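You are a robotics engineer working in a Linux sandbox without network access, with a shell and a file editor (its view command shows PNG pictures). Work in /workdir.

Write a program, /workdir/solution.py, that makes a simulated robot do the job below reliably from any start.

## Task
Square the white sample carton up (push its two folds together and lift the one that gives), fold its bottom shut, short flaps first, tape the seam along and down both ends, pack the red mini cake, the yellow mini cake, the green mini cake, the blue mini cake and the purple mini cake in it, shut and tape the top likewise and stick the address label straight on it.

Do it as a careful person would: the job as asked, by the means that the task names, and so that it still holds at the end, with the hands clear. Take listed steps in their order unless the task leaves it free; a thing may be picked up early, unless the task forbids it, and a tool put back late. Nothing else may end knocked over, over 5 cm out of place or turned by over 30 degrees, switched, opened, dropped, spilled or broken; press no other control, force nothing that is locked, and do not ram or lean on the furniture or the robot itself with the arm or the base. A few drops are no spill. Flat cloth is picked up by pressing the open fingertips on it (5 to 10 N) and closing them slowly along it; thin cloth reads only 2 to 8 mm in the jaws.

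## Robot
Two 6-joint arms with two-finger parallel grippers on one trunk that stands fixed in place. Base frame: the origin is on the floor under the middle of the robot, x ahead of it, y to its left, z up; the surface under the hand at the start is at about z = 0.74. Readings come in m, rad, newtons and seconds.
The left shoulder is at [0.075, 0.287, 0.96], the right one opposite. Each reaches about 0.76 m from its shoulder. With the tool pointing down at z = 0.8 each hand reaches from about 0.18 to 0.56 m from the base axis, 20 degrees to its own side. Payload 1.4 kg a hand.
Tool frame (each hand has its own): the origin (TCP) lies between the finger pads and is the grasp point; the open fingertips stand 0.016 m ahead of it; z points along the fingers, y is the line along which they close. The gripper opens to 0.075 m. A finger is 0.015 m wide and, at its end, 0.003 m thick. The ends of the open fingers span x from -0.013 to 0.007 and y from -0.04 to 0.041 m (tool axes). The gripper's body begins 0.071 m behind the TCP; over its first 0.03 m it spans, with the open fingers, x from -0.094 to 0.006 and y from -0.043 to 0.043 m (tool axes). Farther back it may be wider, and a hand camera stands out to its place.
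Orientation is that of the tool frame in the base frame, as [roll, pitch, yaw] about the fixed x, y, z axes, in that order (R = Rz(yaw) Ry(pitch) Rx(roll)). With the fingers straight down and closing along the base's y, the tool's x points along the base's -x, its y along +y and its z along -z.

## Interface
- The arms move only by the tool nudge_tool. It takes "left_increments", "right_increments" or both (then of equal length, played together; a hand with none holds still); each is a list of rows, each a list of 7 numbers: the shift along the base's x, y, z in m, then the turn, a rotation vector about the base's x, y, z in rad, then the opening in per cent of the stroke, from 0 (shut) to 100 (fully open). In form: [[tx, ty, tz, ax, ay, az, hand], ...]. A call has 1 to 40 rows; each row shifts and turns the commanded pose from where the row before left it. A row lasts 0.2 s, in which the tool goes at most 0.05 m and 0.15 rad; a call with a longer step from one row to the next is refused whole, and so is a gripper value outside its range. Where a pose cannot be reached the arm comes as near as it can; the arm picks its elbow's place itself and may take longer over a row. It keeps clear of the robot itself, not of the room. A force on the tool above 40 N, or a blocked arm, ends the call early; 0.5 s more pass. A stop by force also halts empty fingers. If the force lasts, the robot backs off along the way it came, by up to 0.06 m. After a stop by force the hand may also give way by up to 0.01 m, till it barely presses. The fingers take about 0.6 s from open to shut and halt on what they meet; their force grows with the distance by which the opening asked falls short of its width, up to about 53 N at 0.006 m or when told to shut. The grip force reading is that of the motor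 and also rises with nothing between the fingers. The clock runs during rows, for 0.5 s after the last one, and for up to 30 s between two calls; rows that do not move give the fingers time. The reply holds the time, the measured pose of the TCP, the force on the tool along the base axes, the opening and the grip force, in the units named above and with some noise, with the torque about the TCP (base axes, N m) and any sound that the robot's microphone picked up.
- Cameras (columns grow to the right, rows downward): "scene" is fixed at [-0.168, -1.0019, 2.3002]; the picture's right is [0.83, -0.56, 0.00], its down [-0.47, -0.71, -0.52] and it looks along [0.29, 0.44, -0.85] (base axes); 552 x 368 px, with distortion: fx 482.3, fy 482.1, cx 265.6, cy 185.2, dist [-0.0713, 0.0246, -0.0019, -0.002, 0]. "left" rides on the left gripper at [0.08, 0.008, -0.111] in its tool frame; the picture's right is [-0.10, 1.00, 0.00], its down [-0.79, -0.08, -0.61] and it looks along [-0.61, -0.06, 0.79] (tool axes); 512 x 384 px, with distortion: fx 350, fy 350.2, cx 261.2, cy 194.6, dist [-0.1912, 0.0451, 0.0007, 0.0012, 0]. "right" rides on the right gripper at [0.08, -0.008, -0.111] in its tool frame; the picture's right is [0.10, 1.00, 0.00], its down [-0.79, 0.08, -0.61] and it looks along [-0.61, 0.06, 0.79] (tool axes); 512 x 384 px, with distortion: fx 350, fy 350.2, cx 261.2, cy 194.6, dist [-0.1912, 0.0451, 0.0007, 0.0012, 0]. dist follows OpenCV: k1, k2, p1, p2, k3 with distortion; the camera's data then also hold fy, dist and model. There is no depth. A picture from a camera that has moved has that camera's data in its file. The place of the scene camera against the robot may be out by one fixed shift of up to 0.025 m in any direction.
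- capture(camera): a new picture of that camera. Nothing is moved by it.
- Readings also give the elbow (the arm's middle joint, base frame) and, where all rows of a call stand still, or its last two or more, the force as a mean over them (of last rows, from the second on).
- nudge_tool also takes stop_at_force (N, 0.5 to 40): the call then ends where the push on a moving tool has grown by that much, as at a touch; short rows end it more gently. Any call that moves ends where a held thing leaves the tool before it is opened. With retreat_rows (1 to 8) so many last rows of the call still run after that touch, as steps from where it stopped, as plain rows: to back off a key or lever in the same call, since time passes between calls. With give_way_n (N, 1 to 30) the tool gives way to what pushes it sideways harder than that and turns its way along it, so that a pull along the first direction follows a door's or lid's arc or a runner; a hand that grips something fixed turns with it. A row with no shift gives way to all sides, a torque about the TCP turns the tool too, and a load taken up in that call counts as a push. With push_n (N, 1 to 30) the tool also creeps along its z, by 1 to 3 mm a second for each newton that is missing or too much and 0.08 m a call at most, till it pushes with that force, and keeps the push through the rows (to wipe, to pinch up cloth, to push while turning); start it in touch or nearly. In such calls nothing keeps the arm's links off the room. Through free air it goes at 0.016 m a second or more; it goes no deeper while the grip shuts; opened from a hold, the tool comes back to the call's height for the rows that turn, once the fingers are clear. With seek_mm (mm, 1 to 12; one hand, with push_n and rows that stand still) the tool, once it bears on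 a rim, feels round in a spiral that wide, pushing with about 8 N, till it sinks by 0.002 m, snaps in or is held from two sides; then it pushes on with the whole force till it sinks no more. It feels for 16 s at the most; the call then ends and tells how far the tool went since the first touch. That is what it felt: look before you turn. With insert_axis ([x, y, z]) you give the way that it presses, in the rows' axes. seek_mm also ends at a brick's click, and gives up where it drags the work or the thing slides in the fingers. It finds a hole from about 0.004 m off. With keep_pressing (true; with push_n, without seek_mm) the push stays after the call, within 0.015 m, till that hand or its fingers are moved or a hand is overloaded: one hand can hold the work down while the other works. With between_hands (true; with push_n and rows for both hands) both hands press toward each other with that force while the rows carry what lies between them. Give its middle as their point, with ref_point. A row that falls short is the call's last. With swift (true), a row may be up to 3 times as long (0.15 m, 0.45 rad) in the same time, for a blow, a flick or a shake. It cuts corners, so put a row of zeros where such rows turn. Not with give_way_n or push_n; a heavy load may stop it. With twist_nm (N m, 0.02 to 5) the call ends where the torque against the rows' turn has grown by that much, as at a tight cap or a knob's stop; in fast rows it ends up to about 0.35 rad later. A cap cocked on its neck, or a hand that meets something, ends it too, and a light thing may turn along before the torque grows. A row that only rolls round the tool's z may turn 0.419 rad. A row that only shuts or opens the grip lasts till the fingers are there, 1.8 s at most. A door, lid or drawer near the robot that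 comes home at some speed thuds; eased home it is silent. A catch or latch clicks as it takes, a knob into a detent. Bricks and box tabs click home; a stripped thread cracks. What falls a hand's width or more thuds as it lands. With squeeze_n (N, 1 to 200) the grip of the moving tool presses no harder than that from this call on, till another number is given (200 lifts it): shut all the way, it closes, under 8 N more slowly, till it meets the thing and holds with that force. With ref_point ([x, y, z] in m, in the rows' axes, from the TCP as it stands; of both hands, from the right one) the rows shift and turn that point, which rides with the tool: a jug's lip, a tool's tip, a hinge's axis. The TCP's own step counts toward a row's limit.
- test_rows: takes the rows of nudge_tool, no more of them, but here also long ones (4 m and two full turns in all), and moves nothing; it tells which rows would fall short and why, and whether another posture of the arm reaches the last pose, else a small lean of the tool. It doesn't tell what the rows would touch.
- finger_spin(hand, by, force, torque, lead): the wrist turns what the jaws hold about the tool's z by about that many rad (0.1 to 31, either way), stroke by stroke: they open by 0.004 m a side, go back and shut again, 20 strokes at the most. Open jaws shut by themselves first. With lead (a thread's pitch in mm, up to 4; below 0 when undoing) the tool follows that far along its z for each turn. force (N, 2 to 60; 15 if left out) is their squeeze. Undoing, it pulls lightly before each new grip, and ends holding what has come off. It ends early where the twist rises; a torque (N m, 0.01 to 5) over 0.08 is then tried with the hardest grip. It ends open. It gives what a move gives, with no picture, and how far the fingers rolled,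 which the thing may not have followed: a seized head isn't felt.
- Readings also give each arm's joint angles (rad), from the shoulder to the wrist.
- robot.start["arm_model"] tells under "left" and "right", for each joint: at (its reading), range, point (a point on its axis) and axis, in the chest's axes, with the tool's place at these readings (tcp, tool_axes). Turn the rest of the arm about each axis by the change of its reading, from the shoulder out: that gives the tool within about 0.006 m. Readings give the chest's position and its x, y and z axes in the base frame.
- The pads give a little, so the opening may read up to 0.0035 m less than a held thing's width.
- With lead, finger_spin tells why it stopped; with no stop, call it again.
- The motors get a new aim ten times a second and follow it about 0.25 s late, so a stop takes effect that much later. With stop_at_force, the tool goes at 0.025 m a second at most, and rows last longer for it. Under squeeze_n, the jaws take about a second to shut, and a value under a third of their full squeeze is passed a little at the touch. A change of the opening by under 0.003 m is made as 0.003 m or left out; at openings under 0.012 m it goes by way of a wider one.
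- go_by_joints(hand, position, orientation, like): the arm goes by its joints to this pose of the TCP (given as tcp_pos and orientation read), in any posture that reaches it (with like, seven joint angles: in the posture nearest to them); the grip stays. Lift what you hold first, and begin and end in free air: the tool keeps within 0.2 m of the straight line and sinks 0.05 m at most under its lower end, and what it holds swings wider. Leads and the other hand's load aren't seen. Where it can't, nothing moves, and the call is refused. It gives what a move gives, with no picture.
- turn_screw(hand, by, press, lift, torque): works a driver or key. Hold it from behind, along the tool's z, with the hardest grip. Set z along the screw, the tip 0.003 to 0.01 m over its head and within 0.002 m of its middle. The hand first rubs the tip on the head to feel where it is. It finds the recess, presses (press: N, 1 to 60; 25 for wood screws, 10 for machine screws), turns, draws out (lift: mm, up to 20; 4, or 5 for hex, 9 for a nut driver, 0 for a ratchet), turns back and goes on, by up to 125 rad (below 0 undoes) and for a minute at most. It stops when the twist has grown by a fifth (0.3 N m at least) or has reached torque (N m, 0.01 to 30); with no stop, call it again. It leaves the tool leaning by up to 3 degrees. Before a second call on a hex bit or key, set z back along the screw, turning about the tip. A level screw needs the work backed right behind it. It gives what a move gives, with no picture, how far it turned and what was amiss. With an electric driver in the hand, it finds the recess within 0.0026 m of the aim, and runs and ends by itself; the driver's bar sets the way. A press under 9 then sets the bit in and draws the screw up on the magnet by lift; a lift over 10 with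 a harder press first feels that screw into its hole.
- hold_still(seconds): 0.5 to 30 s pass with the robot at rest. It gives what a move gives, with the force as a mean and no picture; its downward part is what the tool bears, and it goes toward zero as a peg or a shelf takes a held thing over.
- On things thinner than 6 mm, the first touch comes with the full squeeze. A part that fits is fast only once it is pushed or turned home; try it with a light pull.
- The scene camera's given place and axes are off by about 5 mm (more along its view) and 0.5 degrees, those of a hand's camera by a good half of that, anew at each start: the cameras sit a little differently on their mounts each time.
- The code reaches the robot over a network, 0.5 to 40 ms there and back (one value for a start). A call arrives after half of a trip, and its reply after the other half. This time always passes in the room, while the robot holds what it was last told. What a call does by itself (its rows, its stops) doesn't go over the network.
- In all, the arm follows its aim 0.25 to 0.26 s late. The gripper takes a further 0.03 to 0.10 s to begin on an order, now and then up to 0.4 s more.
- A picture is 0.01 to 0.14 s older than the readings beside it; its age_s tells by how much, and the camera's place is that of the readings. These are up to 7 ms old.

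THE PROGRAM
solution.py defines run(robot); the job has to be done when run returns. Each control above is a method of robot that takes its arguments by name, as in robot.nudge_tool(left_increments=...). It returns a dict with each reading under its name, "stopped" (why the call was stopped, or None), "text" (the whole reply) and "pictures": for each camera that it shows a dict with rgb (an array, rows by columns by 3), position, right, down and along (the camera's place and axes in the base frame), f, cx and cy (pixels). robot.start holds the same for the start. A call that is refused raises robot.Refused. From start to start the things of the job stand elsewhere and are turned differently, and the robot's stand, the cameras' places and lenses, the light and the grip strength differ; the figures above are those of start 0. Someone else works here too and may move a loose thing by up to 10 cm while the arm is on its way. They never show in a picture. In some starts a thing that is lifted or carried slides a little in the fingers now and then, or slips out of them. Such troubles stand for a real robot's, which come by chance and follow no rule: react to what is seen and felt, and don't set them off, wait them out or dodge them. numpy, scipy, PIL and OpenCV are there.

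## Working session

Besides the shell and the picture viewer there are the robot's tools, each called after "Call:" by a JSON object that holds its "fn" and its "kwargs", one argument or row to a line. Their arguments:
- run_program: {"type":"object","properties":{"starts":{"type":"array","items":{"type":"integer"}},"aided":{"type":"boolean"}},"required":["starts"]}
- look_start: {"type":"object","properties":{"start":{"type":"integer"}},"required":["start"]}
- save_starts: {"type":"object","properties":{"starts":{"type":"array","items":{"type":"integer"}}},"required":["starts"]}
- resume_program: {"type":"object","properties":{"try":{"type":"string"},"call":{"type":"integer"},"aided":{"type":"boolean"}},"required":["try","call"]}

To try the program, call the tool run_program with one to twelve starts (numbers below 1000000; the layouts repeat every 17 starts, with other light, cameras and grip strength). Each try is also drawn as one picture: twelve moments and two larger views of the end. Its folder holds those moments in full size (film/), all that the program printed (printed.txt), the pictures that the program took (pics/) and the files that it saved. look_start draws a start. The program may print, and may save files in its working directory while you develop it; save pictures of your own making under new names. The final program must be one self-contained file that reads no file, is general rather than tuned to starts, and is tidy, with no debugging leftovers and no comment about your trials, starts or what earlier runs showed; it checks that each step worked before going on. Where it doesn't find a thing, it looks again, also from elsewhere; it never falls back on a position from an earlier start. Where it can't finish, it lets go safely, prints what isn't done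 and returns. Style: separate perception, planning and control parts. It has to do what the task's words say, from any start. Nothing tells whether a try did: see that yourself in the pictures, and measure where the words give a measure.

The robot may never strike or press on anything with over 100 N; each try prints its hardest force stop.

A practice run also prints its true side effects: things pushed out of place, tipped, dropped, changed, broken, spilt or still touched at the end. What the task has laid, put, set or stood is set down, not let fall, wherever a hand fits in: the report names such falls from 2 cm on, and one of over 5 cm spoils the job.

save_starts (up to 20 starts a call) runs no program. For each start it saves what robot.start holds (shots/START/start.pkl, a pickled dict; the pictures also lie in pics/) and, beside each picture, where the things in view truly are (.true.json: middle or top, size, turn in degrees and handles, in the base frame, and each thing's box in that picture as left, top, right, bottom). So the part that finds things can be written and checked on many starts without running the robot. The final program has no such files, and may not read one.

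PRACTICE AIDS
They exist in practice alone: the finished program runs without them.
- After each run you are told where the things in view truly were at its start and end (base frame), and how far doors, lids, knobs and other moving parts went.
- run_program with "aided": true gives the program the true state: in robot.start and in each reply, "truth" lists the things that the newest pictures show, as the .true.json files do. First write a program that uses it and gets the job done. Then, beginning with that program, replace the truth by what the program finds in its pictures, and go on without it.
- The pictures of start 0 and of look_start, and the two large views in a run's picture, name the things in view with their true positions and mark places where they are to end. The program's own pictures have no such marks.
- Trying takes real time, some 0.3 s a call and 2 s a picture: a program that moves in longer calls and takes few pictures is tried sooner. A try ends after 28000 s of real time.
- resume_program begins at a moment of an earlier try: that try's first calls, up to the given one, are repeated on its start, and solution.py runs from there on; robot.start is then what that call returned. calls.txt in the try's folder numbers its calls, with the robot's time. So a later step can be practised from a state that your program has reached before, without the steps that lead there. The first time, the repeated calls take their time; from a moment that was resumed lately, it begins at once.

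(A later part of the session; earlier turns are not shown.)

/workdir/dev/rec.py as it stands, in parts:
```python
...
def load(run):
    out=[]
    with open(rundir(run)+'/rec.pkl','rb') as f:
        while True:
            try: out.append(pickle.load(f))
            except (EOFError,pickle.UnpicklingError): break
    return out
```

```bash
cd /workdir/dev; cat geometry.py views.py
```

```text
import time

import cv2
import numpy as np
from scipy.optimize import least_squares
from scipy.sparse import coo_matrix
from scipy.sparse.csgraph import connected_components
from scipy.spatial.transform import Rotation

# =====================================================================================
# Geometry and arm kinematics
# =====================================================================================
PI = np.pi
DEG = PI / 180
EX, EY, EZ = np.eye(3)
TABLE_Z = 0.74
SIDE = {"left": 1, "right": -1}
OTHER = {"left": "right", "right": "left"}


class Failure(Exception):
    """A step did not work."""


def vec(*values):
    return np.array(values, float)


def norm(v):
    return float(np.linalg.norm(v))


def unit(v):
    return np.asarray(v, float) / norm(v)


def wrap(angle, period=2 * PI):
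    return (angle + period / 2) % period - period / 2


def heading(angle):
    return vec(np.cos(angle), np.sin(angle), 0)


def azimuth(v):
    return float(np.arctan2(v[1], v[0]))


def rx(a):
    c, s = np.cos(a), np.sin(a)
    return np.array([[1, 0, 0], [0, c, -s], [0, s, c]])


def ry(a):
    c, s = np.cos(a), np.sin(a)
    return np.array([[c, 0, s], [0, 1, 0], [-s, 0, c]])


def rz(a):
    c, s = np.cos(a), np.sin(a)
    return np.array([[c, -s, 0], [s, c, 0], [0, 0, 1]])


def expm(v):
    return cv2.Rodrigues(np.asarray(v, float))[0]


def logm(R):
    return Rotation.from_matrix(R).as_rotvec()


def cross(a, b):
    return vec(a[1] * b[2] - a[2] * b[1], a[2] * b[0] - a[0] * b[2], a[0] * b[1] - a[1] * b[0])


def pose(p=(0, 0, 0), R=None):
    T = np.eye(4)
    T[:3, 3] = p
    if R is not None:
        T[:3, :3] = R
    return T


def inv(T):
    return pose(-T[:3, :3].T @ T[:3, 3], T[:3, :3].T)


def tf(T, points):
    return np.asarray(points, float) @ T[:3, :3].T + T[:3, 3]


def shifted(T, shift):
    return pose(T[:3, 3] + shift, T[:3, :3])


def turned(T, R, about):
    """T turned by R about a fixed point."""
    return pose(about, R) @ pose(-np.asarray(about, float)) @ T


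def frame(z, x=None, y=None):
    """Axes with the given z, and with x or y as near as can be to the one given."""
    z = unit(z)
    if x is None:
        x = cross(y, z)
    x = unit(np.asarray(x, float) - z * np.dot(x, z))
    return np.column_stack([x, cross(z, x), z])


def placed(R, point, at):
    """The pose with axes R that brings its own `point` to `at`."""
    return pose(np.asarray(at, float) - R @ np.asarray(point, float), R)


def difference(A, B):
    """Shift and rotation vector that lead from pose A to pose B."""
    return np.r_[B[:3, 3] - A[:3, 3], logm(B[:3, :3] @ A[:3, :3].T)]


def moved(T, d):
    return pose(T[:3, 3] + d[:3], expm(d[3:]) @ T[:3, :3])


JOINT_LOW = vec(-2.583, -1.535, 0.035, -1.535, 0.035, -2.059)
JOINT_HIGH = vec(3.019, 2.059, 3.054, 1.535, 3.106, 2.059)
ELBOW_STRAIGHT = np.arctan2(0.06, 0.245)
TOOL_AXES = np.array([[0, 0, 1.0], [0, 1, 0], [-1, 0, 0]])
WRIST_TO_TCP = vec(0.044, 0, 0.1663)
FINGERS_DOWN = np.diag([-1.0, 1, -1])


def arm_base(hand):
    return vec(0.06, 0.3 * SIDE[hand], 0.96)


def chain(hand, q):
    """Tool pose, joint places and joint axes of the nominal arm."""
    s = -SIDE[hand]
    R = rz(s * q[0])
    base = arm_base(hand)
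    shoulder, pitch_axis = base + R[:, 0] * 0.02, R[:, 1]
    R = R @ ry(q[1])
    elbow = shoulder + R[:, 2] * 0.264
    R = R @ ry(q[2] - PI / 2)
    knuckle = elbow + R @ vec(0.245, 0, 0.06)
    R = R @ ry(q[3])
    wrist, yaw_axis = knuckle + R[:, 0] * 0.074, -s * R[:, 2]
    R = R @ rz(-s * (q[4] - PI / 2)) @ rx(s * q[5]) @ TOOL_AXES
    return (pose(wrist + R @ WRIST_TO_TCP, R), np.array([base, shoulder, elbow, knuckle, wrist, wrist]),
            np.array([s * EZ, pitch_axis, pitch_axis, pitch_axis, yaw_axis, s * R[:, 2]]))


def forward(hand, q):
    return chain(hand, q)[0]


def inverse(hand, T):
    """Joint angles for a tool pose (elbow up), or None beyond reach."""
    s = -SIDE[hand]
    w = T[:3, 3] - T[:3, :3] @ WRIST_TO_TCP - arm_base(hand)
    swing = azimuth(w)
    M = rz(-swing) @ T[:3, :3] @ TOOL_AXES.T
    yaw = np.arcsin(min(1, max(-1, M[1, 0])))
    pitch = wrap(np.arctan2(-M[2, 0], M[0, 0]) - PI / 2) + PI / 2
    N = rz(-yaw) @ ry(-pitch) @ M
    r, h = np.hypot(w[0], w[1]) - 0.02 - 0.074 * np.cos(pitch), w[2] + 0.074 * np.sin(pitch)
    upper, fore = 0.264, np.hypot(0.245, 0.06)
    c = (r * r + h * h - upper ** 2 - fore ** 2) / (2 * upper * fore)
    if abs(c) > 1:
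        return None
    bend = np.arccos(c)
    shoulder = np.arctan2(r, h) - np.arctan2(fore * np.sin(bend), upper + fore * np.cos(bend))
    elbow = bend + ELBOW_STRAIGHT
    return vec(s * swing, shoulder, elbow, pitch - shoulder - elbow + PI / 2, PI / 2 - s * yaw,
               s * np.arctan2(N[2, 1], N[1, 1]))


def joint_margin(q):
    """How far (rad) a posture is from the joints' ends and from the stretched elbow."""
    if q is None:
        return -3.0
    return min((q - JOINT_LOW).min(), (JOINT_HIGH - q).min(), 0.6 * (q[2] - ELBOW_STRAIGHT - 0.2))


class ArmModel:
    """How the true arm differs from its readings: joint zeros, base, camera mount and sag."""
    SPREAD = np.r_[vec(0.4, 0.7, 0.7, 2.5, 2, 2) * DEG, [0.012] * 3, vec(1, 1.5, 0.7) * DEG, [0.003] * 3, [0.3 * DEG] * 3]
    FLEX = vec(0, 0.05, 0.02, 0.5, 0.8, 0.5) * DEG
    PLAY = vec(0, 0, 0, 0.13, 0.07, 0) * DEG

    def __init__(self, hand, errors=None):
        self.hand = hand
        self.errors = np.zeros(18) if errors is None else errors
        self.zeros = self.errors[:6]
        self.base = shifted(turned(np.eye(4), expm(self.errors[9:12]), arm_base(hand)), self.errors[6:9])
        self.mount = pose(self.errors[12:15], expm(self.errors[15:]))
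        self.load = (0.0, vec(0, 0, 0))

    def sag(self, q):
        T, places, axes = chain(self.hand, q)
        centres = np.array([(places[1] + places[2]) / 2, (places[2] + places[3]) / 2, (places[3] + places[4]) / 2,
                            tf(T, (-0.044, 0, -0.17)), tf(T, (-0.035, 0, -0.11)), tf(T, self.load[1])])
        weights = 9.81 * vec(1.3, 0.9, 0.4, 0.35, 0.65, self.load[0])
        torque = np.zeros(6)
        for j in range(1, 6):
            lever = weights[j - 1:] @ (centres[j - 1:] - places[j])
            torque[j] = lever[0] * axes[j, 1] - lever[1] * axes[j, 0]
        return self.FLEX * torque + self.PLAY * np.tanh(torque / 0.03)

    def true_pose(self, q, sag=None):
        return self.base @ forward(self.hand, q + self.zeros + (self.sag(q) if sag is None else sag))

    def joints_for(self, T):
        """The joint readings at which the tool truly is at T, or None beyond reach."""
        q = inverse(self.hand, inv(self.base) @ T)
        return None if q is None else q - self.zeros - self.sag(q - self.zeros)

    def margin(self, T):
        q = inverse(self.hand, inv(self.base) @ T)
        return joint_margin(None if q is None else q - self.zeros)
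from geometry import *


# =====================================================================================
# Perception: pictures and self-calibration
# =====================================================================================
class View:
    """A picture together with the place of its camera."""

    def __init__(self, picture, hand=None, joints=None, model=None):
        self.rgb = picture["rgb"]
        self.K = np.array([[picture["f"], 0, picture["cx"]], [0, picture.get("fy", picture["f"]), picture["cy"]], [0, 0, 1]])
        self.dist = np.array(picture.get("dist", np.zeros(5)), float)
        self.hand, self.joints = hand, joints
        self.T = pose(picture["position"], frame(picture["along"], x=picture["right"]))
        if hand:
            self.in_tool = inv(forward(hand, joints)) @ self.T
            self.sag = model.sag(joints)
            self.T = self.pose_under(model)

    def pose_under(self, model):
        return model.true_pose(self.joints, self.sag) @ self.in_tool @ model.mount

    @property
    def eye(self):
        return self.T[:3, 3]

    def project(self, points):
        """Pixels of points; those behind or far beside the camera land outside the picture."""
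        c = tf(inv(self.T), points)
        depth = np.maximum(c[..., 2], 1e-6)
        x, y = c[..., 0] / depth, c[..., 1] / depth
        r2 = x * x + y * y
        k1, k2, p1, p2, _ = self.dist
        k = 1 + k1 * r2 + k2 * r2 * r2
        uv = np.stack([self.K[0, 0] * (x * k + 2 * p1 * x * y + p2 * (r2 + 2 * x * x)) + self.K[0, 2],
                       self.K[1, 1] * (y * k + p1 * (r2 + 2 * y * y) + 2 * p2 * x * y) + self.K[1, 2]], -1)
        return np.where((r2 > 2)[..., None], -1000.0, uv)

    def shows(self, uv, border=3):
        height, width = self.rgb.shape[:2]
        return (uv[..., 0] > border) & (uv[..., 0] < width - 1 - border) & (uv[..., 1] > border) & (uv[..., 1] < height - 1 - border)

    def directions(self, uv):
        """Undistorted image-plane coordinates of pixels."""
        return cv2.undistortPointsIter(np.asarray(uv, float).reshape(-1, 1, 2), self.K, self.dist, None, None,
                                       (3, 20, 1e-6)).reshape(-1, 2)

    def rays(self, uv):
        xy = self.directions(uv)
        return np.c_[xy, np.ones(len(xy))] @ self.T[:3, :3].T

    def at_height(self, uv, z):
        rays = self.rays(uv)
        return self.eye + rays * ((z - self.eye[2]) / rays[:, 2])[:, None]

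    def sample(self, image, uv):
        """Image values at pixels given as an array of shape (rows, columns, 2)."""
        uv = uv.astype(np.float32)
        return cv2.remap(image, uv[..., 0], uv[..., 1], cv2.INTER_LINEAR)

    def not_dark(self):
        """Pixels well clear of the black gripper and of the picture's border."""
        value = cv2.blur(self.rgb.max(2), (3, 3))
        mask = np.pad((value > 0.45 * np.percentile(value, 80))[1:-1, 1:-1], 1)
        return cv2.erode(mask.astype(np.uint8), np.ones((9, 9), np.uint8))


def plane_grid(T, x_range, y_range, step):
    """Points of a rectangle in the xy plane of pose T; rows run along x, columns along y."""
    X, Y = np.meshgrid(np.arange(*x_range, step), np.arange(*y_range, step), indexing="ij")
    return tf(T, np.stack([X, Y, 0 * X], -1))


def table_features(view):
    """Specks and grain of the table top, found in the picture as it would look from straight above."""
    grid = plane_grid(pose((0, 0, TABLE_Z + 0.005)), (0.15, 0.9), (-0.85, 0.45), 0.001)
    uv = view.project(grid)
    near = np.linalg.norm(grid - view.eye, axis=-1) < min(0.68, 2.1 * (view.eye[2] - TABLE_Z))
    weight = ((view.sample(view.not_dark().astype(np.float32), uv) > 0.99) & near).astype(np.float32)
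    grey = view.sample(np.log(cv2.cvtColor(view.rgb, cv2.COLOR_RGB2GRAY).astype(np.float32) + 10), uv)

    def smooth(sigma):
        return cv2.GaussianBlur(grey * weight, (0, 0), sigma) / (cv2.GaussianBlur(weight, (0, 0), sigma) + 1e-6)

    texture = (128 + 110 * np.tanh((smooth(1) - smooth(8)) * weight / 0.08)).astype(np.uint8)
    sift = cv2.SIFT_create(contrastThreshold=0.02, edgeThreshold=8)
    found = sift.detect(texture, cv2.erode(weight.astype(np.uint8), np.ones((9, 9), np.uint8)))
    spots = sorted({(round(k.pt[0], 2), round(k.pt[1], 2)) for k in found if k.size < 12})
    if len(spots) < 20:
        return None
    keys, descriptors = sift.compute(texture, [cv2.KeyPoint(x, y, 7, 0) for x, y in spots])
    points = grid[0, 0] + 0.001 * np.array([(k.pt[1], k.pt[0], 0) for k in keys])
    pixels = view.project(points)
    colour = view.sample(cv2.blur(view.rgb, (7, 7)).astype(np.float32), pixels[:, None])[:, 0] + 1
    return dict(points=points.astype(np.float32), xy=view.directions(pixels), descriptors=descriptors,
                warmth=np.log(colour[:, 0] / colour[:, 2]))


def match_features(a, b):
    """Index pairs of the features that two views share."""
    cost = (a["descriptors"] ** 2).sum(1)[:, None] + (b["descriptors"] ** 2).sum(1) - 2 * a["descriptors"] @ b["descriptors"].T
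    for k in (0, 1):
        cost[np.abs(a["points"][:, k, None] - b["points"][:, k]) > 0.08] = 1e9
    i, j = np.arange(len(cost)), cost.argmin(1)
    best, mutual = cost[i, j], cost.argmin(0)[j] == i
    cost[i, j] = 1e9
    keep = mutual & (best < 0.64 * cost.min(1)) & (best < 1e8)
    i, j = i[keep], j[keep]
    if len(i) >= 10:
        _, inliers = cv2.findHomography(a["points"][i, :2] * 1000, b["points"][j, :2] * 1000, cv2.RANSAC, 4.0)
        if inliers is not None and inliers.sum() >= 10:
            return i[inliers.ravel() > 0], j[inliers.ravel() > 0]
    return i[:0], j[:0]


def feature_tracks(views):
    """Observations (view, point, direction) of points seen more than once, their rough places, and which are wood."""
    features = {k: f for k, f in enumerate(map(table_features, views)) if f}
    offsets = dict(zip(features, np.cumsum([0] + [len(f["xy"]) for f in features.values()])))
    links = [np.stack([offsets[a] + i, offsets[b] + j]) for a in features for b in features if a < b
             for i, j in [match_features(features[a], features[b])]]
    links = np.concatenate(links, 1)
    seen_in = np.concatenate([np.full(len(f["xy"]), k) for k, f in features.items()])
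    xy, places, warmth = (np.concatenate([f[name] for f in features.values()]) for name in ("xy", "points", "warmth"))
    _, label = connected_components(coo_matrix((np.ones(links.shape[1]), links), shape=(len(xy),) * 2), directed=False)
    count, view_count = np.bincount(label), np.bincount(np.unique(label * 100 + seen_in) // 100)
    keep = (count[label] >= 2) & (view_count[label] == count[label])
    seen_in, xy, places, warmth = seen_in[keep], xy[keep], places[keep], warmth[keep]
    point = np.unique(label[keep], return_inverse=True)[1]
    wood = np.zeros(len(point))
    for hand in SIDE:
        own = np.array([v.hand == hand for v in views])[seen_in]
        if own.sum() < 200:
            raise Failure("the %s camera shows too little of the table" % hand)
        low, high = np.percentile(warmth[own], (3, 90))
        wood[own] = np.abs(warmth[own] - np.median(warmth[own & (warmth > (low + high) / 2)])) < 0.12
    count = np.bincount(point)
    places = np.stack([np.bincount(point, places[:, k]) / count for k in range(3)], 1)
    return seen_in, point, xy, places, np.bincount(point, wood) / count > 0.7


def skew(v):
    zero = 0 * v[:, 0]
    return np.array([[zero, -v[:, 2], v[:, 1]], [v[:, 2], zero, -v[:, 0]], [-v[:, 1], v[:, 0], zero]]).transpose(2, 0, 1)


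def summed(index, values, size):
    total = np.zeros(size + values.shape[1:])
    np.add.at(total, index, values)
    return total


def calibrate(views, tracks=None):
    """Bundle adjustment of both arms' errors from views of the table. Returns the models and the misfit (px)."""
    seen_in, point, xy, places, wood = tracks or feature_tracks(views)
    n, m = len(views), len(places)
    spread = np.tile(ArmModel.SPREAD, 2)
    slack = np.tile(np.r_[[0.0003] * 3, [0.0012] * 3], n)

    def models_of(errors):
        return {hand: ArmModel(hand, errors[18 * k:18 * k + 18]) for k, hand in enumerate(SIDE)}

    def cameras(errors):
        models = models_of(errors)
        return [v.pose_under(models[v.hand]) for v in views]

    def tool_offsets(errors):
        models = models_of(errors)
        return np.concatenate([models[v.hand].true_pose(v.joints, v.sag)[:3, 3] - forward(v.hand, v.joints)[:3, 3]
                               for v in views]) / 0.012

    errors, play = np.zeros(36), np.zeros(6 * n)
    for step in range(18):
        ideal, offsets = cameras(errors), tool_offsets(errors)
        if step % 6 == 0:
            nearby = [errors + e for e in np.eye(36) * 1e-5]
            by_error = np.array([np.concatenate([difference(A, B) for A, B in zip(ideal, cameras(e))]) for e in nearby]).T / 1e-5
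            by_all = np.c_[by_error, np.eye(6 * n)]
            by_offset = np.c_[np.array([tool_offsets(e) - offsets for e in nearby]).T / 1e-5, np.zeros((3 * n, 6 * n))]
        T = np.array([moved(A, d) for A, d in zip(ideal, play.reshape(n, 6))])[seen_in]
        ray = places[point] - T[:, :3, 3]
        local = np.einsum("nji,nj->ni", T[:, :3, :3], ray)
        residual = (local[:, :2] / local[:, 2:] - xy) * 350
        by_point = np.zeros((len(ray), 2, 3))
        by_point[:, 0, 0] = by_point[:, 1, 1] = 350 / local[:, 2]
        by_point[:, :, 2] = -350 * local[:, :2] / local[:, 2:] ** 2
        by_point = by_point @ T[:, :3, :3].transpose(0, 2, 1)
        J = np.concatenate([-by_point, by_point @ skew(ray), by_point, residual[:, :, None]], 2)
        misfit = np.linalg.norm(residual, axis=1)
        N = J.transpose(0, 2, 1) @ J / (0.8 ** 2 * (1 + (misfit / max(0.6, 20 * 0.6 ** step)) ** 2))[:, None, None]
        per_view, per_point = summed(seen_in, N[:, :6], (n,)), summed(point, N[:, 6:9], (m,))
        height = places[:, 2] - TABLE_Z
        flatness = np.where(wood, 1 / (0.001 ** 2 * (1 + (height / max(0.0015, 0.03 * 0.65 ** step)) ** 2)), 1 / 0.03 ** 2)
        per_point[:, 2, 8] += flatness
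        per_point[:, 2, 9] += flatness * height
        V = np.linalg.inv(per_point[:, :, 6:9] + 100 * np.eye(3))
        W = summed((seen_in, point), N[:, :6, 6:9], (n, m)).transpose(0, 2, 1, 3).reshape(6 * n, m, 3)
        Y = np.einsum("anj,njk->ank", W, V).reshape(6 * n, -1)
        A = -Y @ W.reshape(6 * n, -1).T
        for k in range(n):
            A[6 * k:6 * k + 6, 6 * k:6 * k + 6] += per_view[k, :, :6]
        gradient = per_view[:, :, 9].ravel() - Y @ per_point[:, :, 9].ravel()
        prior = 1 / np.r_[spread, slack] ** 2
        change = -np.linalg.solve(by_all.T @ A @ by_all + by_offset.T @ by_offset + np.diag(prior),
                                  by_all.T @ gradient + by_offset.T @ offsets + prior * np.r_[errors, play])
        errors, play = errors + change[:36], play + change[36:]
        places = places - np.einsum("njk,nk->nj", V, per_point[:, :, 9] + np.einsum("anj,a->nj", W, by_all @ change))
    models = models_of(errors)
    for view, d in zip(views, play.reshape(n, 6)):
        view.T = moved(view.pose_under(models[view.hand]), d)
    return models, float(np.median(misfit))
```

```bash
cd /workdir/dev; cat control.py survey.py exp3.py rec.py mont.py mosaic.py
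```

```text
from views import *


# =====================================================================================
# Control: moving the arms
# =====================================================================================
STROKE = 0.075


class Arms:
    """Both arms, moved in true coordinates through their calibrated models."""

    def __init__(self, robot):
        self.robot = robot
        self.reading = robot.start
        self.model = {hand: ArmModel(hand) for hand in SIDE}
        self.aim = {hand: self.read_pose(hand) for hand in SIDE}
        self.opening = {hand: STROKE for hand in SIDE}

    def joints(self, hand):
        return np.delete(np.array(self.reading[hand + "_joint angles"], float), 2)

    def read_pose(self, hand):
        return pose(self.reading[hand + "_tcp_pos"], Rotation.from_euler("xyz", self.reading[hand + "_orientation"]).as_matrix())

    def where(self, hand):
        """The true pose of the tool."""
        return self.model[hand].true_pose(self.joints(hand))

    def aimed(self, hand):
        """The true pose that the last command stands for."""
        q = inverse(hand, self.aim[hand])
        return self.model[hand].true_pose(self.joints(hand) if q is None else q)

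    def width(self, hand):
        return self.reading[hand + "_grip_width"]

    def force(self, hand):
        return np.array(self.reading[hand + "_contact_force"], float)

    def look(self, camera):
        picture = self.robot.capture(camera=camera)["pictures"][camera]
        return View(picture, camera, self.joints(camera), self.model[camera]) if camera in SIDE else View(picture)

    def command_for(self, hand, T):
        q = self.model[hand].joints_for(T)
        if q is None:
            raise Failure("a pose is beyond the reach of the %s arm" % hand)
        return forward(hand, q)

    def play(self, commands, **options):
        """Send lists of (commanded pose, opening), one per hand. Returns why the motion was cut short, or None."""
        count = max(map(len, commands.values()))
        for first in range(0, count, 40):
            arguments = dict(options)
            for hand, steps in commands.items():
                rows = []
                for k in range(first, min(count, first + 40)):
                    T, self.opening[hand] = steps[min(k, len(steps) - 1)]
                    rows.append(difference(self.aim[hand], T).tolist() + [100 * min(1, max(0, self.opening[hand] / STROKE))])
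                    self.aim[hand] = T
                arguments[hand + "_increments"] = rows
            self.reading = self.robot.nudge_tool(**arguments)
            if self.reading["stopped"]:
                for hand in commands:
                    self.aim[hand] = self.read_pose(hand)
                return self.reading["stopped"]
        return None

    def follow(self, paths, speed=0.12, turn=0.5, opening=None, rest=0, **options):
        """Lead each hand through its true poses, all hands in step, at up to speed (m/s) and turn (rad/s)."""
        count = max(map(len, paths.values()))
        paths = {hand: [self.aimed(hand)] + list(path) + [path[-1]] * (count - len(path)) for hand, path in paths.items()}
        legs = {hand: [difference(A, B) for A, B in zip(path, path[1:])] for hand, path in paths.items()}
        seconds = np.max([[max(norm(d[:3]) / min(speed, 0.22), norm(d[3:]) / min(turn, 0.68), 1e-6) for d in steps]
                          for steps in legs.values()], 0)
        clock = np.r_[0, np.cumsum(seconds)]
        rows = max(1, int(np.ceil(clock[-1] / 0.2)))
        places = np.interp(np.arange(1, rows + 1) / rows * clock[-1], clock, np.arange(count + 1))
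        commands = {}
        for hand, path in paths.items():
            start, end = self.opening[hand], (opening or {}).get(hand, self.opening[hand])
            commands[hand] = []
            for row, place in enumerate(places):
                k = min(int(place), count - 1)
                commands[hand].append((self.command_for(hand, moved(path[k], legs[hand][k] * (place - k))),
                                       start + (end - start) * min(1, (row + 1) / min(rows, 3))))
            commands[hand] += commands[hand][-1:] * rest
        return self.play(commands, **options)

    def go(self, hand, *path, opening=None, **options):
        return self.follow({hand: path}, opening=None if opening is None else {hand: opening}, **options)

    def swing(self, targets, speed=1.0, opening=None):
        """Move by the joints through lists of postures, both hands at once."""
        commands = {}
        for hand, postures in targets.items():
            start = inverse(hand, self.aim[hand])
            postures = [self.joints(hand) if start is None else start] + list(postures)
            poses = [forward(hand, a + (b - a) * s) for a, b in zip(postures, postures[1:]) for s in np.linspace(0, 1, 61)[1:]]
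            poses[0:0] = [self.aim[hand]]
            steps = np.array([difference(A, B) for A, B in zip(poses, poses[1:])])
            rows = np.maximum(np.linalg.norm(steps[:, :3], axis=1) / 0.046, np.linalg.norm(steps[:, 3:], axis=1) / 0.14) / speed
            clock = np.r_[0, np.cumsum(rows + 1e-9)]
            places = np.interp(np.linspace(0, clock[-1], int(np.ceil(clock[-1])) + 1)[1:], clock, np.arange(len(poses)))
            width = (opening or {}).get(hand, self.opening[hand])
            commands[hand] = [(moved(poses[k], steps[k] * (place - k)), width)
                              for place in places for k in [min(int(place), len(steps) - 1)]]
        return self.play(commands)

    def jump(self, hand, q):
        """A quick move of an empty hand through free air."""
        T = forward(hand, q)
        self.reading = self.robot.go_by_joints(hand=hand, position=T[:3, 3].tolist(), like=np.insert(q, 2, 0).tolist(),
                                               orientation=Rotation.from_matrix(T[:3, :3]).as_euler("xyz").tolist())
        self.aim[hand] = self.read_pose(hand) if self.reading["stopped"] else T
        return self.reading["stopped"]

    def grip(self, openings, rows=3, **options):
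        return self.play({hand: [(self.aim[hand], width)] * rows for hand, width in openings.items()}, **options)

    def rest(self, seconds=0.5):
        self.reading = self.robot.hold_still(seconds=seconds)

    def settle(self, targets, tolerance=0.0015, tries=3):
        """Make up for the joints' friction till the tools truly stand at their targets."""
        for _ in range(tries):
            errors = {hand: difference(self.where(hand), T) for hand, T in targets.items()}
            off = {hand: d for hand, d in errors.items() if norm(d[:3]) > tolerance or norm(d[3:]) > 10 * tolerance}
            if not off:
                break
            self.follow({hand: [moved(self.aimed(hand), 0.8 * d)] for hand, d in off.items()})
from control import *
SURVEY = {
    "left": [(-0.4, -0.4, 2.1, 1.3, 1.3, -1.6), (0.8, 0.1, 2.1, 1.1, 2.4, -1.0), (0.6, 0.3, 1.4, 1.2, 1.8, -0.8),
             (0.6, 0.1, 1.6, 1.0, 1.6, 0.4), (0.4, -0.4, 2.3, 0.4, 1.2, 1.7), (0.2, 0.0, 2.2, 0.3, 0.8, 1.4),
             (0.2, 0.4, 1.7, 1.3, 0.8, 1.6), (0.0, 0.0, 1.5, 1.4, 1.57, 0.0)],
    "right": [(0.7, -0.1, 2.2, 0.5, 2.4, -0.9), (0.0, -0.2, 2.2, 0.7, 2.3, -1.8), (-0.8, 0.4, 1.4, 1.3, 1.6, -1.1),
              (-0.8, 0.0, 2.1, 0.9, 0.9, 1.4), (-0.3, 0.0, 1.7, 1.3, 1.8, 1.6), (0.4, 0.2, 1.3, 1.4, 1.5, 1.5),
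              (0.2, 0.3, 1.9, 0.8, 0.8, 1.8), (0.0, -0.1, 1.5, 1.3, 1.57, 0.0)]}
PARK = {"left": vec(-0.5, -0.3, 1.7, 1.3, 1.57, 0), "right": vec(-0.7, -0.3, 1.7, 1.3, 1.57, 0)}
def survey(arms):
    views=[]
    arms.swing({h:[PARK[h]] for h in SIDE})
    for hand in SIDE:
        for q in SURVEY[hand]:
            arms.jump(hand,vec(*q)); arms.rest(); views.append(arms.look(hand))
        arms.jump(hand,PARK[hand])
    return views
from survey import *
from rec import Rec
import pickle
def run(robot):
    robot=Rec(robot); arms=Arms(robot); t=time.time()
    views=survey(arms); sc=arms.look('scene'); t1=time.time()
    arms.model,mis=calibrate(views)
    pickle.dump((views,sc,arms.model),open('survey.pkl','wb'))
    log=open('log.txt','w'); print('misfit',mis,t1-t,time.time()-t1,file=log)
    # touch the table with each hand
    truth={t['name']:t for t in robot.start['truth']}
    c=np.array(truth['white sample carton back wall']['centre']) if 'white sample carton back wall' in truth else None
    if c is not None:
      for tilt in (0.15,0.8):
        T=placed(rz(azimuth(c-arm_base('right')))@ry(-tilt)@FINGERS_DOWN,(0,0,.016),c+vec(0,0,0.05))
        if arms.model['right'].margin(T)<0.02: continue
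        arms.swing({'right':[arms.model['right'].joints_for(T)]},opening={'right':0})
        for k in range(9):
            arms.go('right',shifted(T,vec(0,0,-0.03-0.004*k)))
            W=arms.where('right'); print(tilt,k,(tf(arms.aimed('right'),(0,0,.016))*1000).round(1),(tf(W,(0,0,.016))*1000).round(1),arms.force('right'),file=log)
        arms.go('right',T)
import pickle, numpy as np, os
class Rec:
    """dev wrapper: records all calls"""
    def __init__(s,robot):
        s.r=robot; s.start=robot.start; s.Refused=robot.Refused; s.n=0
        s.f=open('rec.pkl','wb'); s.dump('start',{},robot.start)
    def dump(s,name,kw,r):
        pickle.dump((s.n,name,kw,r),s.f); s.f.flush()
    def __getattr__(s,name):
        def f(**kw):
            s.n+=1
            r=getattr(s.r,name)(**kw); s.dump(name,kw,r); return r
        return f
def rundir(run):
    import glob
    run=str(run); a,_,b=run.partition('_')
    return sorted(glob.glob(f'/workdir/runs/{int(a):03d}_'+(f'start{b}' if b else '*')))[0]
def load(run):
    out=[]
    with open(rundir(run)+'/rec.pkl','rb') as f:
        while True:
            try: out.append(pickle.load(f))
            except (EOFError,pickle.UnpicklingError): break
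    return out
import sys,glob,cv2,numpy as np
# usage: mont.py run pattern cols scale [first last]
from rec import rundir; run=rundir(sys.argv[1])
fs=sorted(glob.glob(run+'/'+sys.argv[2]+'.png')); cols=int(sys.argv[3]); sc=float(sys.argv[4])
if len(sys.argv)>5: fs=fs[int(sys.argv[5]):(int(sys.argv[6]) if len(sys.argv)>6 else None)]
ims=[]
for f in fs:
    im=cv2.imread(f); im=cv2.resize(im,None,fx=sc,fy=sc,interpolation=cv2.INTER_AREA if sc<1 else cv2.INTER_CUBIC)
    cv2.putText(im,f.split('/')[-1][:-4],(3,14),0,0.5,(0,255,255),1); ims.append(im)
H=max(i.shape[0] for i in ims);W=max(i.shape[1] for i in ims)
ims=[np.pad(i,((0,H-i.shape[0]),(0,W-i.shape[1]),(0,0))) for i in ims]
while len(ims)%cols: ims.append(np.zeros_like(ims[0]))
cv2.imwrite('/workdir/tmp/m.png',np.vstack([np.hstack(ims[i:i+cols]) for i in range(0,len(ims),cols)]))
print(len(fs))
from views import *
from rec import rundir,load
import pickle,sys,warnings
warnings.simplefilter('ignore')
def mosaic(views,z,step=.0015):
    grid=plane_grid(pose((0,0,z)),(.1,1.0),(-.9,.5),step); ims=[]
    for v in views:
        uv=v.project(grid); im=v.sample(v.rgb,uv).astype(np.float32); im[v.sample(v.not_dark(),uv)==0]=np.nan; ims.append(im)
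    return np.nan_to_num(np.nanmedian(ims,0)).astype(np.uint8)
if __name__=='__main__':
    out=[]
    for r in sys.argv[1:]:
        views,sc,models=pickle.load(open(rundir(r)+'/survey.pkl','rb'))
        im=mosaic(views,.75).copy()
        for t in {str(t):t for _,_,_,x in load(r) for t in x.get('truth',[])}.values():
            for k in ('centre','pivot'):
                if k in t: cv2.drawMarker(im,(int(round((t[k][1]+.9)/.0015)),int(round((t[k][0]-.1)/.0015))),(255,0,255),0,6)
        out.append(im[::-1,::-1,::-1])
    if len(out)%2: out.append(out[0]*0)
    cv2.imwrite('../tmp/m.png',np.vstack([np.hstack(out[i:i+2]) for i in range(0,len(out),2)]))
```

```bash
cd /workdir/dev; python mosaic.py 6_3 6_11 6_15 6_10; cat ../shots/3/*scene.true.json 2>/dev/null | head -c 6000; ls ../shots/3 ../shots/3/pics
```

```text
../shots/3:
pics
start.pkl

../shots/3/pics:
000_left.json
000_left.png
000_left.true.json
000_right.json
000_right.png
000_right.true.json
000_scene.json
000_scene.png
000_scene.true.json
```

View /workdir/tmp/m.png

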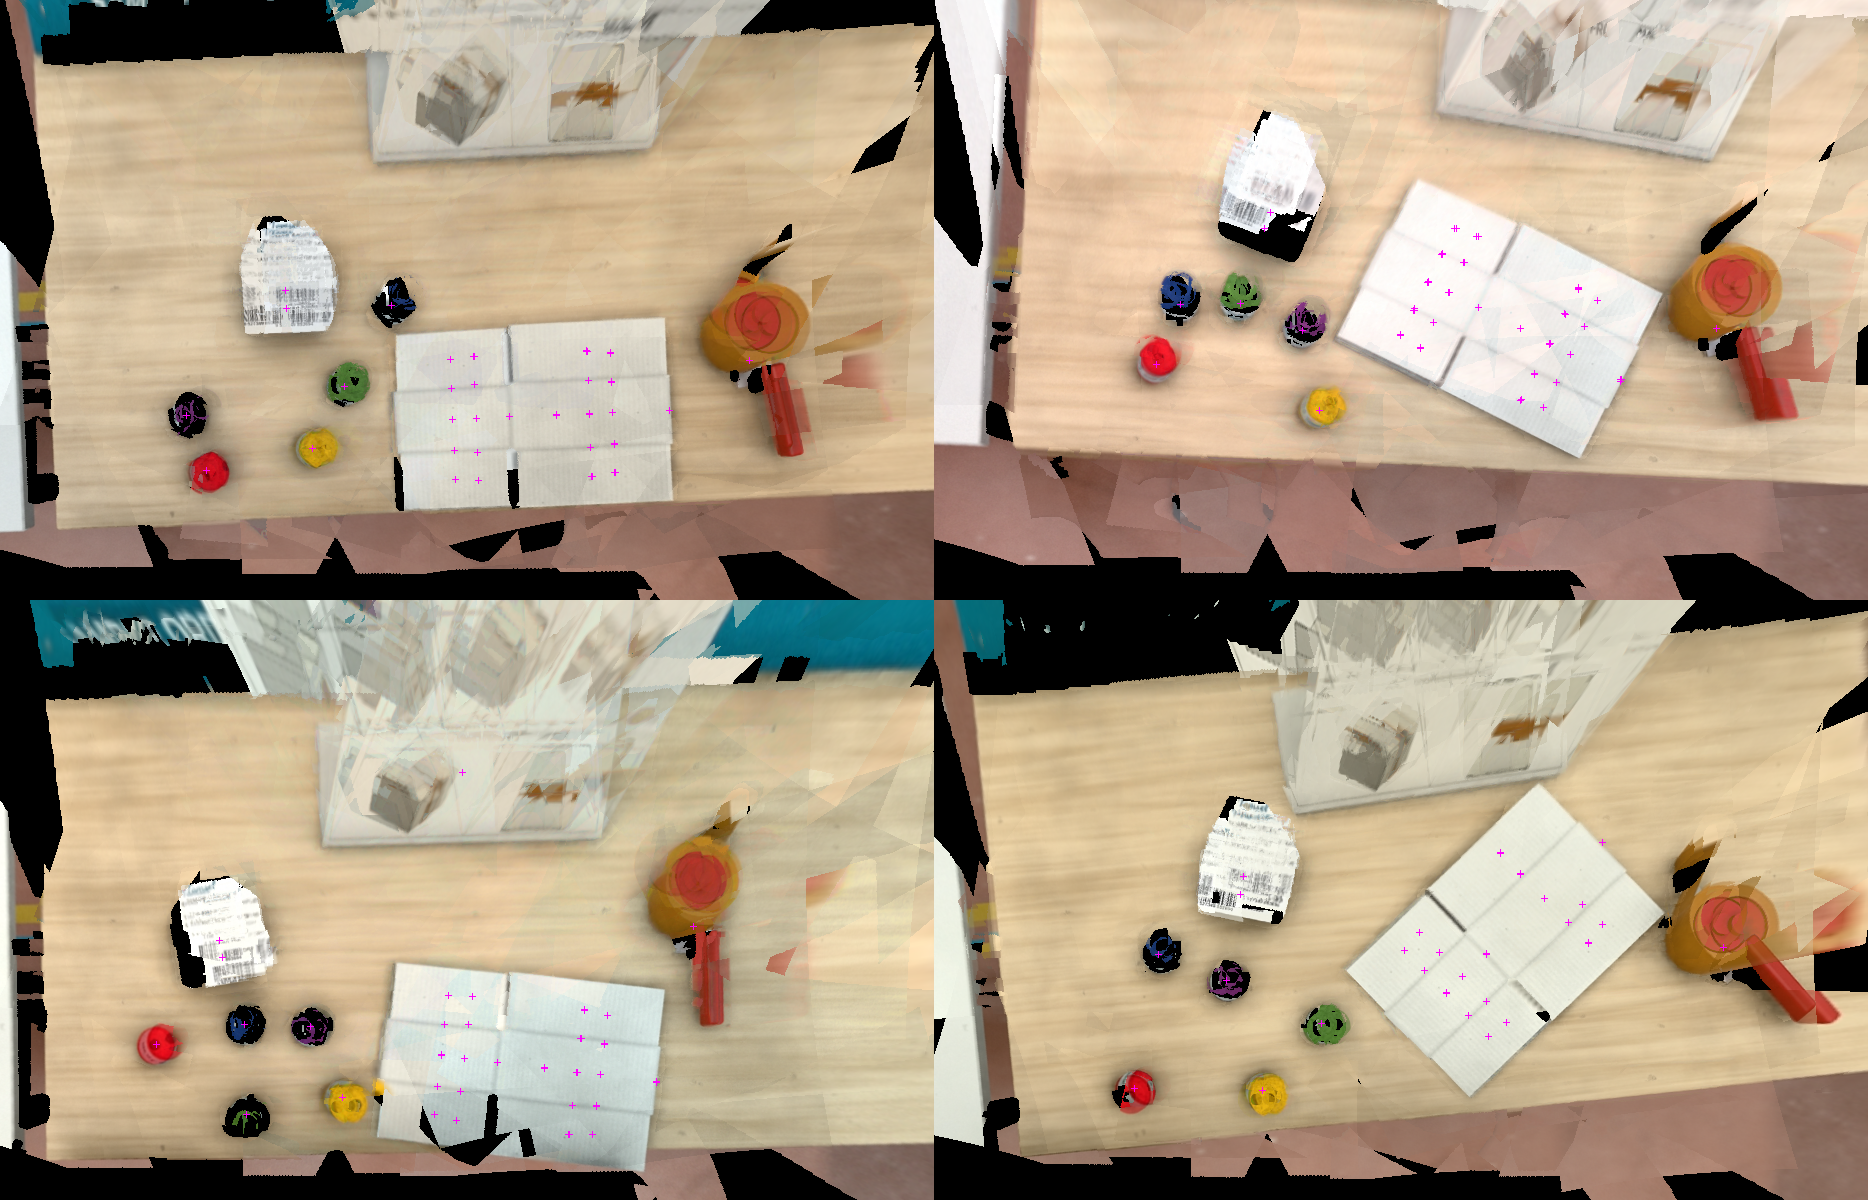

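View /workdir/start0/pics/000_scene.png

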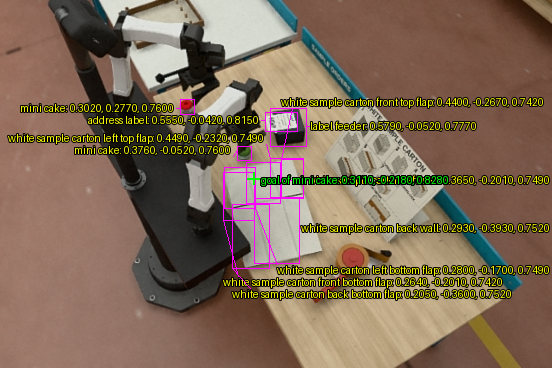

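```bash
cd /workdir/dev; python - <<'E'
from rec import *
R=load('6_3')
for t in R[0][3]['truth']: print(t)
print([ (n,name) for n,name,_,_ in R][45:])
print(R[51][3].keys())
print(R[51][3]['text'])
E
tail -30 ../runs/006_start3/calls.txt | cut -c1-200
```

```text
{'name': 'white sample carton', 'centre': [0.372, -0.214, 0.742], 'size': [0.24, 0.101, 0.004], 'yaw': -88.0, 'tilt': 0, 'foot_top_z': [0.74, 0.743]}
{'name': 'mini cake', 'centre': [0.294, 0.19, 0.76], 'size': [0.055, 0.055, 0.04], 'yaw': 18.0, 'tilt': 0, 'foot_top_z': [0.74, 0.78]}
{'name': 'white sample carton inside', 'top': [0.327, -0.216, 0.828], 'size': [0.228, 0.158], 'yaw': -88.0}
{'name': 'mini cake', 'centre': [0.327, 0.031, 0.76], 'size': [0.055, 0.055, 0.04], 'yaw': -106.0, 'tilt': 0, 'foot_top_z': [0.74, 0.78]}
{'name': 'mini cake', 'centre': [0.42, -0.016, 0.76], 'size': [0.055, 0.055, 0.04], 'yaw': -171.0, 'tilt': 0, 'foot_top_z': [0.74, 0.78]}
{'name': 'mini cake', 'centre': [0.541, -0.087, 0.76], 'size': [0.055, 0.055, 0.04], 'yaw': 9.0, 'tilt': 0, 'foot_top_z': [0.74, 0.78]}
{'name': 'mini cake', 'centre': [0.376, 0.221, 0.76], 'size': [0.055, 0.055, 0.04], 'yaw': -108.0, 'tilt': 0, 'foot_top_z': [0.74, 0.78]}
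{'name': 'address label', 'centre': [0.537, 0.071, 0.815], 'size': [0.076, 0.114, 0.0], 'yaw': -88.0, 'tilt': 0, 'foot_top_z': [0.814, 0.816]}
{'name': 'white sample carton left bottom flap', 'centre': [0.28, -0.183, 0.749], 'handles': [[0.247, -0.212, 0.75]], 'moves': 'turns', 'axis': [0.04, -1.0, 0.03], 'pivot': [0.323, -0.181, 0.749], 'now': 0.0, 'shut_open': [90.0, 0.0]}
{'name': 'white sample carton left wall', 'centre': [0.37, -0.179, 0.749], 'moves': 'turns', 'axis': [-1.0, -0.04, 0.0], 'pivot': [0.374, -0.264, 0.75], 'now': 2.0, 'shut_open': [90.0, 0.0]}
{'name': 'white sample carton front bottom flap', 'centre': [0.278, -0.218, 0.742], 'handles': [[0.242, -0.181, 0.742]], 'moves': 'turns', 'axis': [-0.04, 1.0, 0.0], 'pivot': [0.321, -0.216, 0.742], 'now': 0.0, 'shut_open': [90.0, 0.0]}
{'name': 'white sample carton left top flap', 'centre': [0.46, -0.175, 0.749], 'handles': [[0.495, -0.174, 0.749]], 'moves': 'turns', 'axis': [-0.04, 1.0, -0.03], 'pivot': [0.417, -0.177, 0.749], 'now': 0.0, 'shut_open': [90.0, 0.0]}
{'name': 'white sample carton front top flap', 'centre': [0.465, -0.21, 0.742], 'handles': [[0.5, -0.209, 0.742]], 'moves': 'turns', 'axis': [0.04, -1.0, 0.0], 'pivot': [0.422, -0.212, 0.742], 'now': 0.0, 'shut_open': [90.0, 0.0]}
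{'name': 'white sample carton back bottom flap', 'centre': [0.285, -0.388, 0.752], 'handles': [[0.252, -0.428, 0.752]], 'moves': 'turns', 'axis': [0.04, -1.0, 0.0], 'pivot': [0.328, -0.386, 0.752], 'now': 0.0, 'shut_open': [90.0, 0.0]}
{'name': 'white sample carton back wall', 'centre': [0.379, -0.384, 0.752], 'moves': 'turns', 'axis': [-1.0, -0.04, 0.0], 'pivot': [0.384, -0.504, 0.75], 'now': 178.0, 'shut_open': [90.0, 0.0]}
{'name': 'white sample carton right bottom flap', 'centre': [0.29, -0.423, 0.745], 'handles': [[0.255, -0.397, 0.744]], 'moves': 'turns', 'axis': [-0.04, 1.0, -0.03], 'pivot': [0.334, -0.421, 0.745], 'now': -0.0, 'shut_open': [90.0, 0.0]}
[(45, 'go_by_joints'), (46, 'hold_still'), (47, 'capture'), (48, 'go_by_joints'), (49, 'hold_still'), (50, 'capture'), (51, 'go_by_joints'), (52, 'capture'), (53, 'nudge_tool'), (54, 'nudge_tool'), (55, 'nudge_tool'), (56, 'nudge_tool'), (57, 'nudge_tool'), (58, 'nudge_tool'), (59, 'nudge_tool'), (60, 'nudge_tool'), (61, 'nudge_tool'), (62, 'nudge_tool'), (63, 'nudge_tool'), (64, 'nudge_tool'), (65, 'nudge_tool'), (66, 'nudge_tool'), (67, 'nudge_tool'), (68, 'nudge_tool'), (69, 'nudge_tool'), (70, 'nudge_tool'), (71, 'nudge_tool'), (72, 'nudge_tool'), (73, 'nudge_tool'), (74, 'nudge_tool')]
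dict_keys(['stopped', 'text', 'time', 'left_tcp_pos', 'left_orientation', 'left_contact_force', 'left_torque', 'left_grip_width', 'left_grip_force', 'left_joint angles', 'left_elbow', 'right_tcp_pos', 'right_orientation', 'right_contact_force', 'right_torque', 'right_grip_width', 'right_grip_force', 'right_joint angles', 'right_elbow', 'chest position', 'chest axes', 'truth', 'pictures'])
time: 41.3
left_tcp_pos: [0.2682, 0.4129, 1.0782]
left_orientation: [3.14, 0.436, -2.653]
left_contact_force: [2.0, -0.2, 2.0]
left_torque: [0.0, 0.04, -0.06]
left_grip_width: 0.0749
left_grip_force: 0.0
left_joint angles: [-0.497, -0.29, 0.0, 1.686, 1.311, 1.569, -0.009]
left_elbow: [0.0109, 0.2739, 1.2129]
right_tcp_pos: [0.2423, -0.4534, 1.0775]
right_orientation: [-3.138, 0.445, 2.44]
right_contact_force: [1.6, -0.7, 2.6]
right_torque: [-0.02, 0.08, -0.05]
right_grip_width: 0.0749
right_grip_force: 0.1
right_joint angles: [-0.696, -0.293, 0.0, 1.693, 1.297, 1.576, 0.003]
right_elbow: [0.017, -0.2639, 1.2128]
chest position: [0.0, -0.0001, 0.96]
chest axes: [[1.0, -0.0001, 0.0], [0.0001, 1.0, 0.0], [0.0, 0.0, 1.0]]
45 36.7 s go_by_joints
46 37.7 s hold_still
47 37.8 s capture
48 39.1 s go_by_joints
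49 40.1 s hold_still
50 40.2 s capture
51 41.3 s go_by_joints
52 41.4 s capture
53 55.1 s nudge_tool
54 56.0 s nudge_tool
55 56.7 s nudge_tool
56 57.5 s nudge_tool
57 58.2 s nudge_tool
58 58.9 s nudge_tool
59 59.7 s nudge_tool
60 60.4 s nudge_tool
61 61.1 s nudge_tool
62 61.8 s nudge_tool
63 63.0 s nudge_tool
64 64.6 s nudge_tool
65 65.5 s nudge_tool
66 66.3 s nudge_tool
67 67.0 s nudge_tool
68 67.7 s nudge_tool
69 68.5 s nudge_tool
70 69.2 s nudge_tool
71 69.9 s nudge_tool
72 70.6 s nudge_tool
73 71.4 s nudge_tool
74 72.5 s nudge_tool
```

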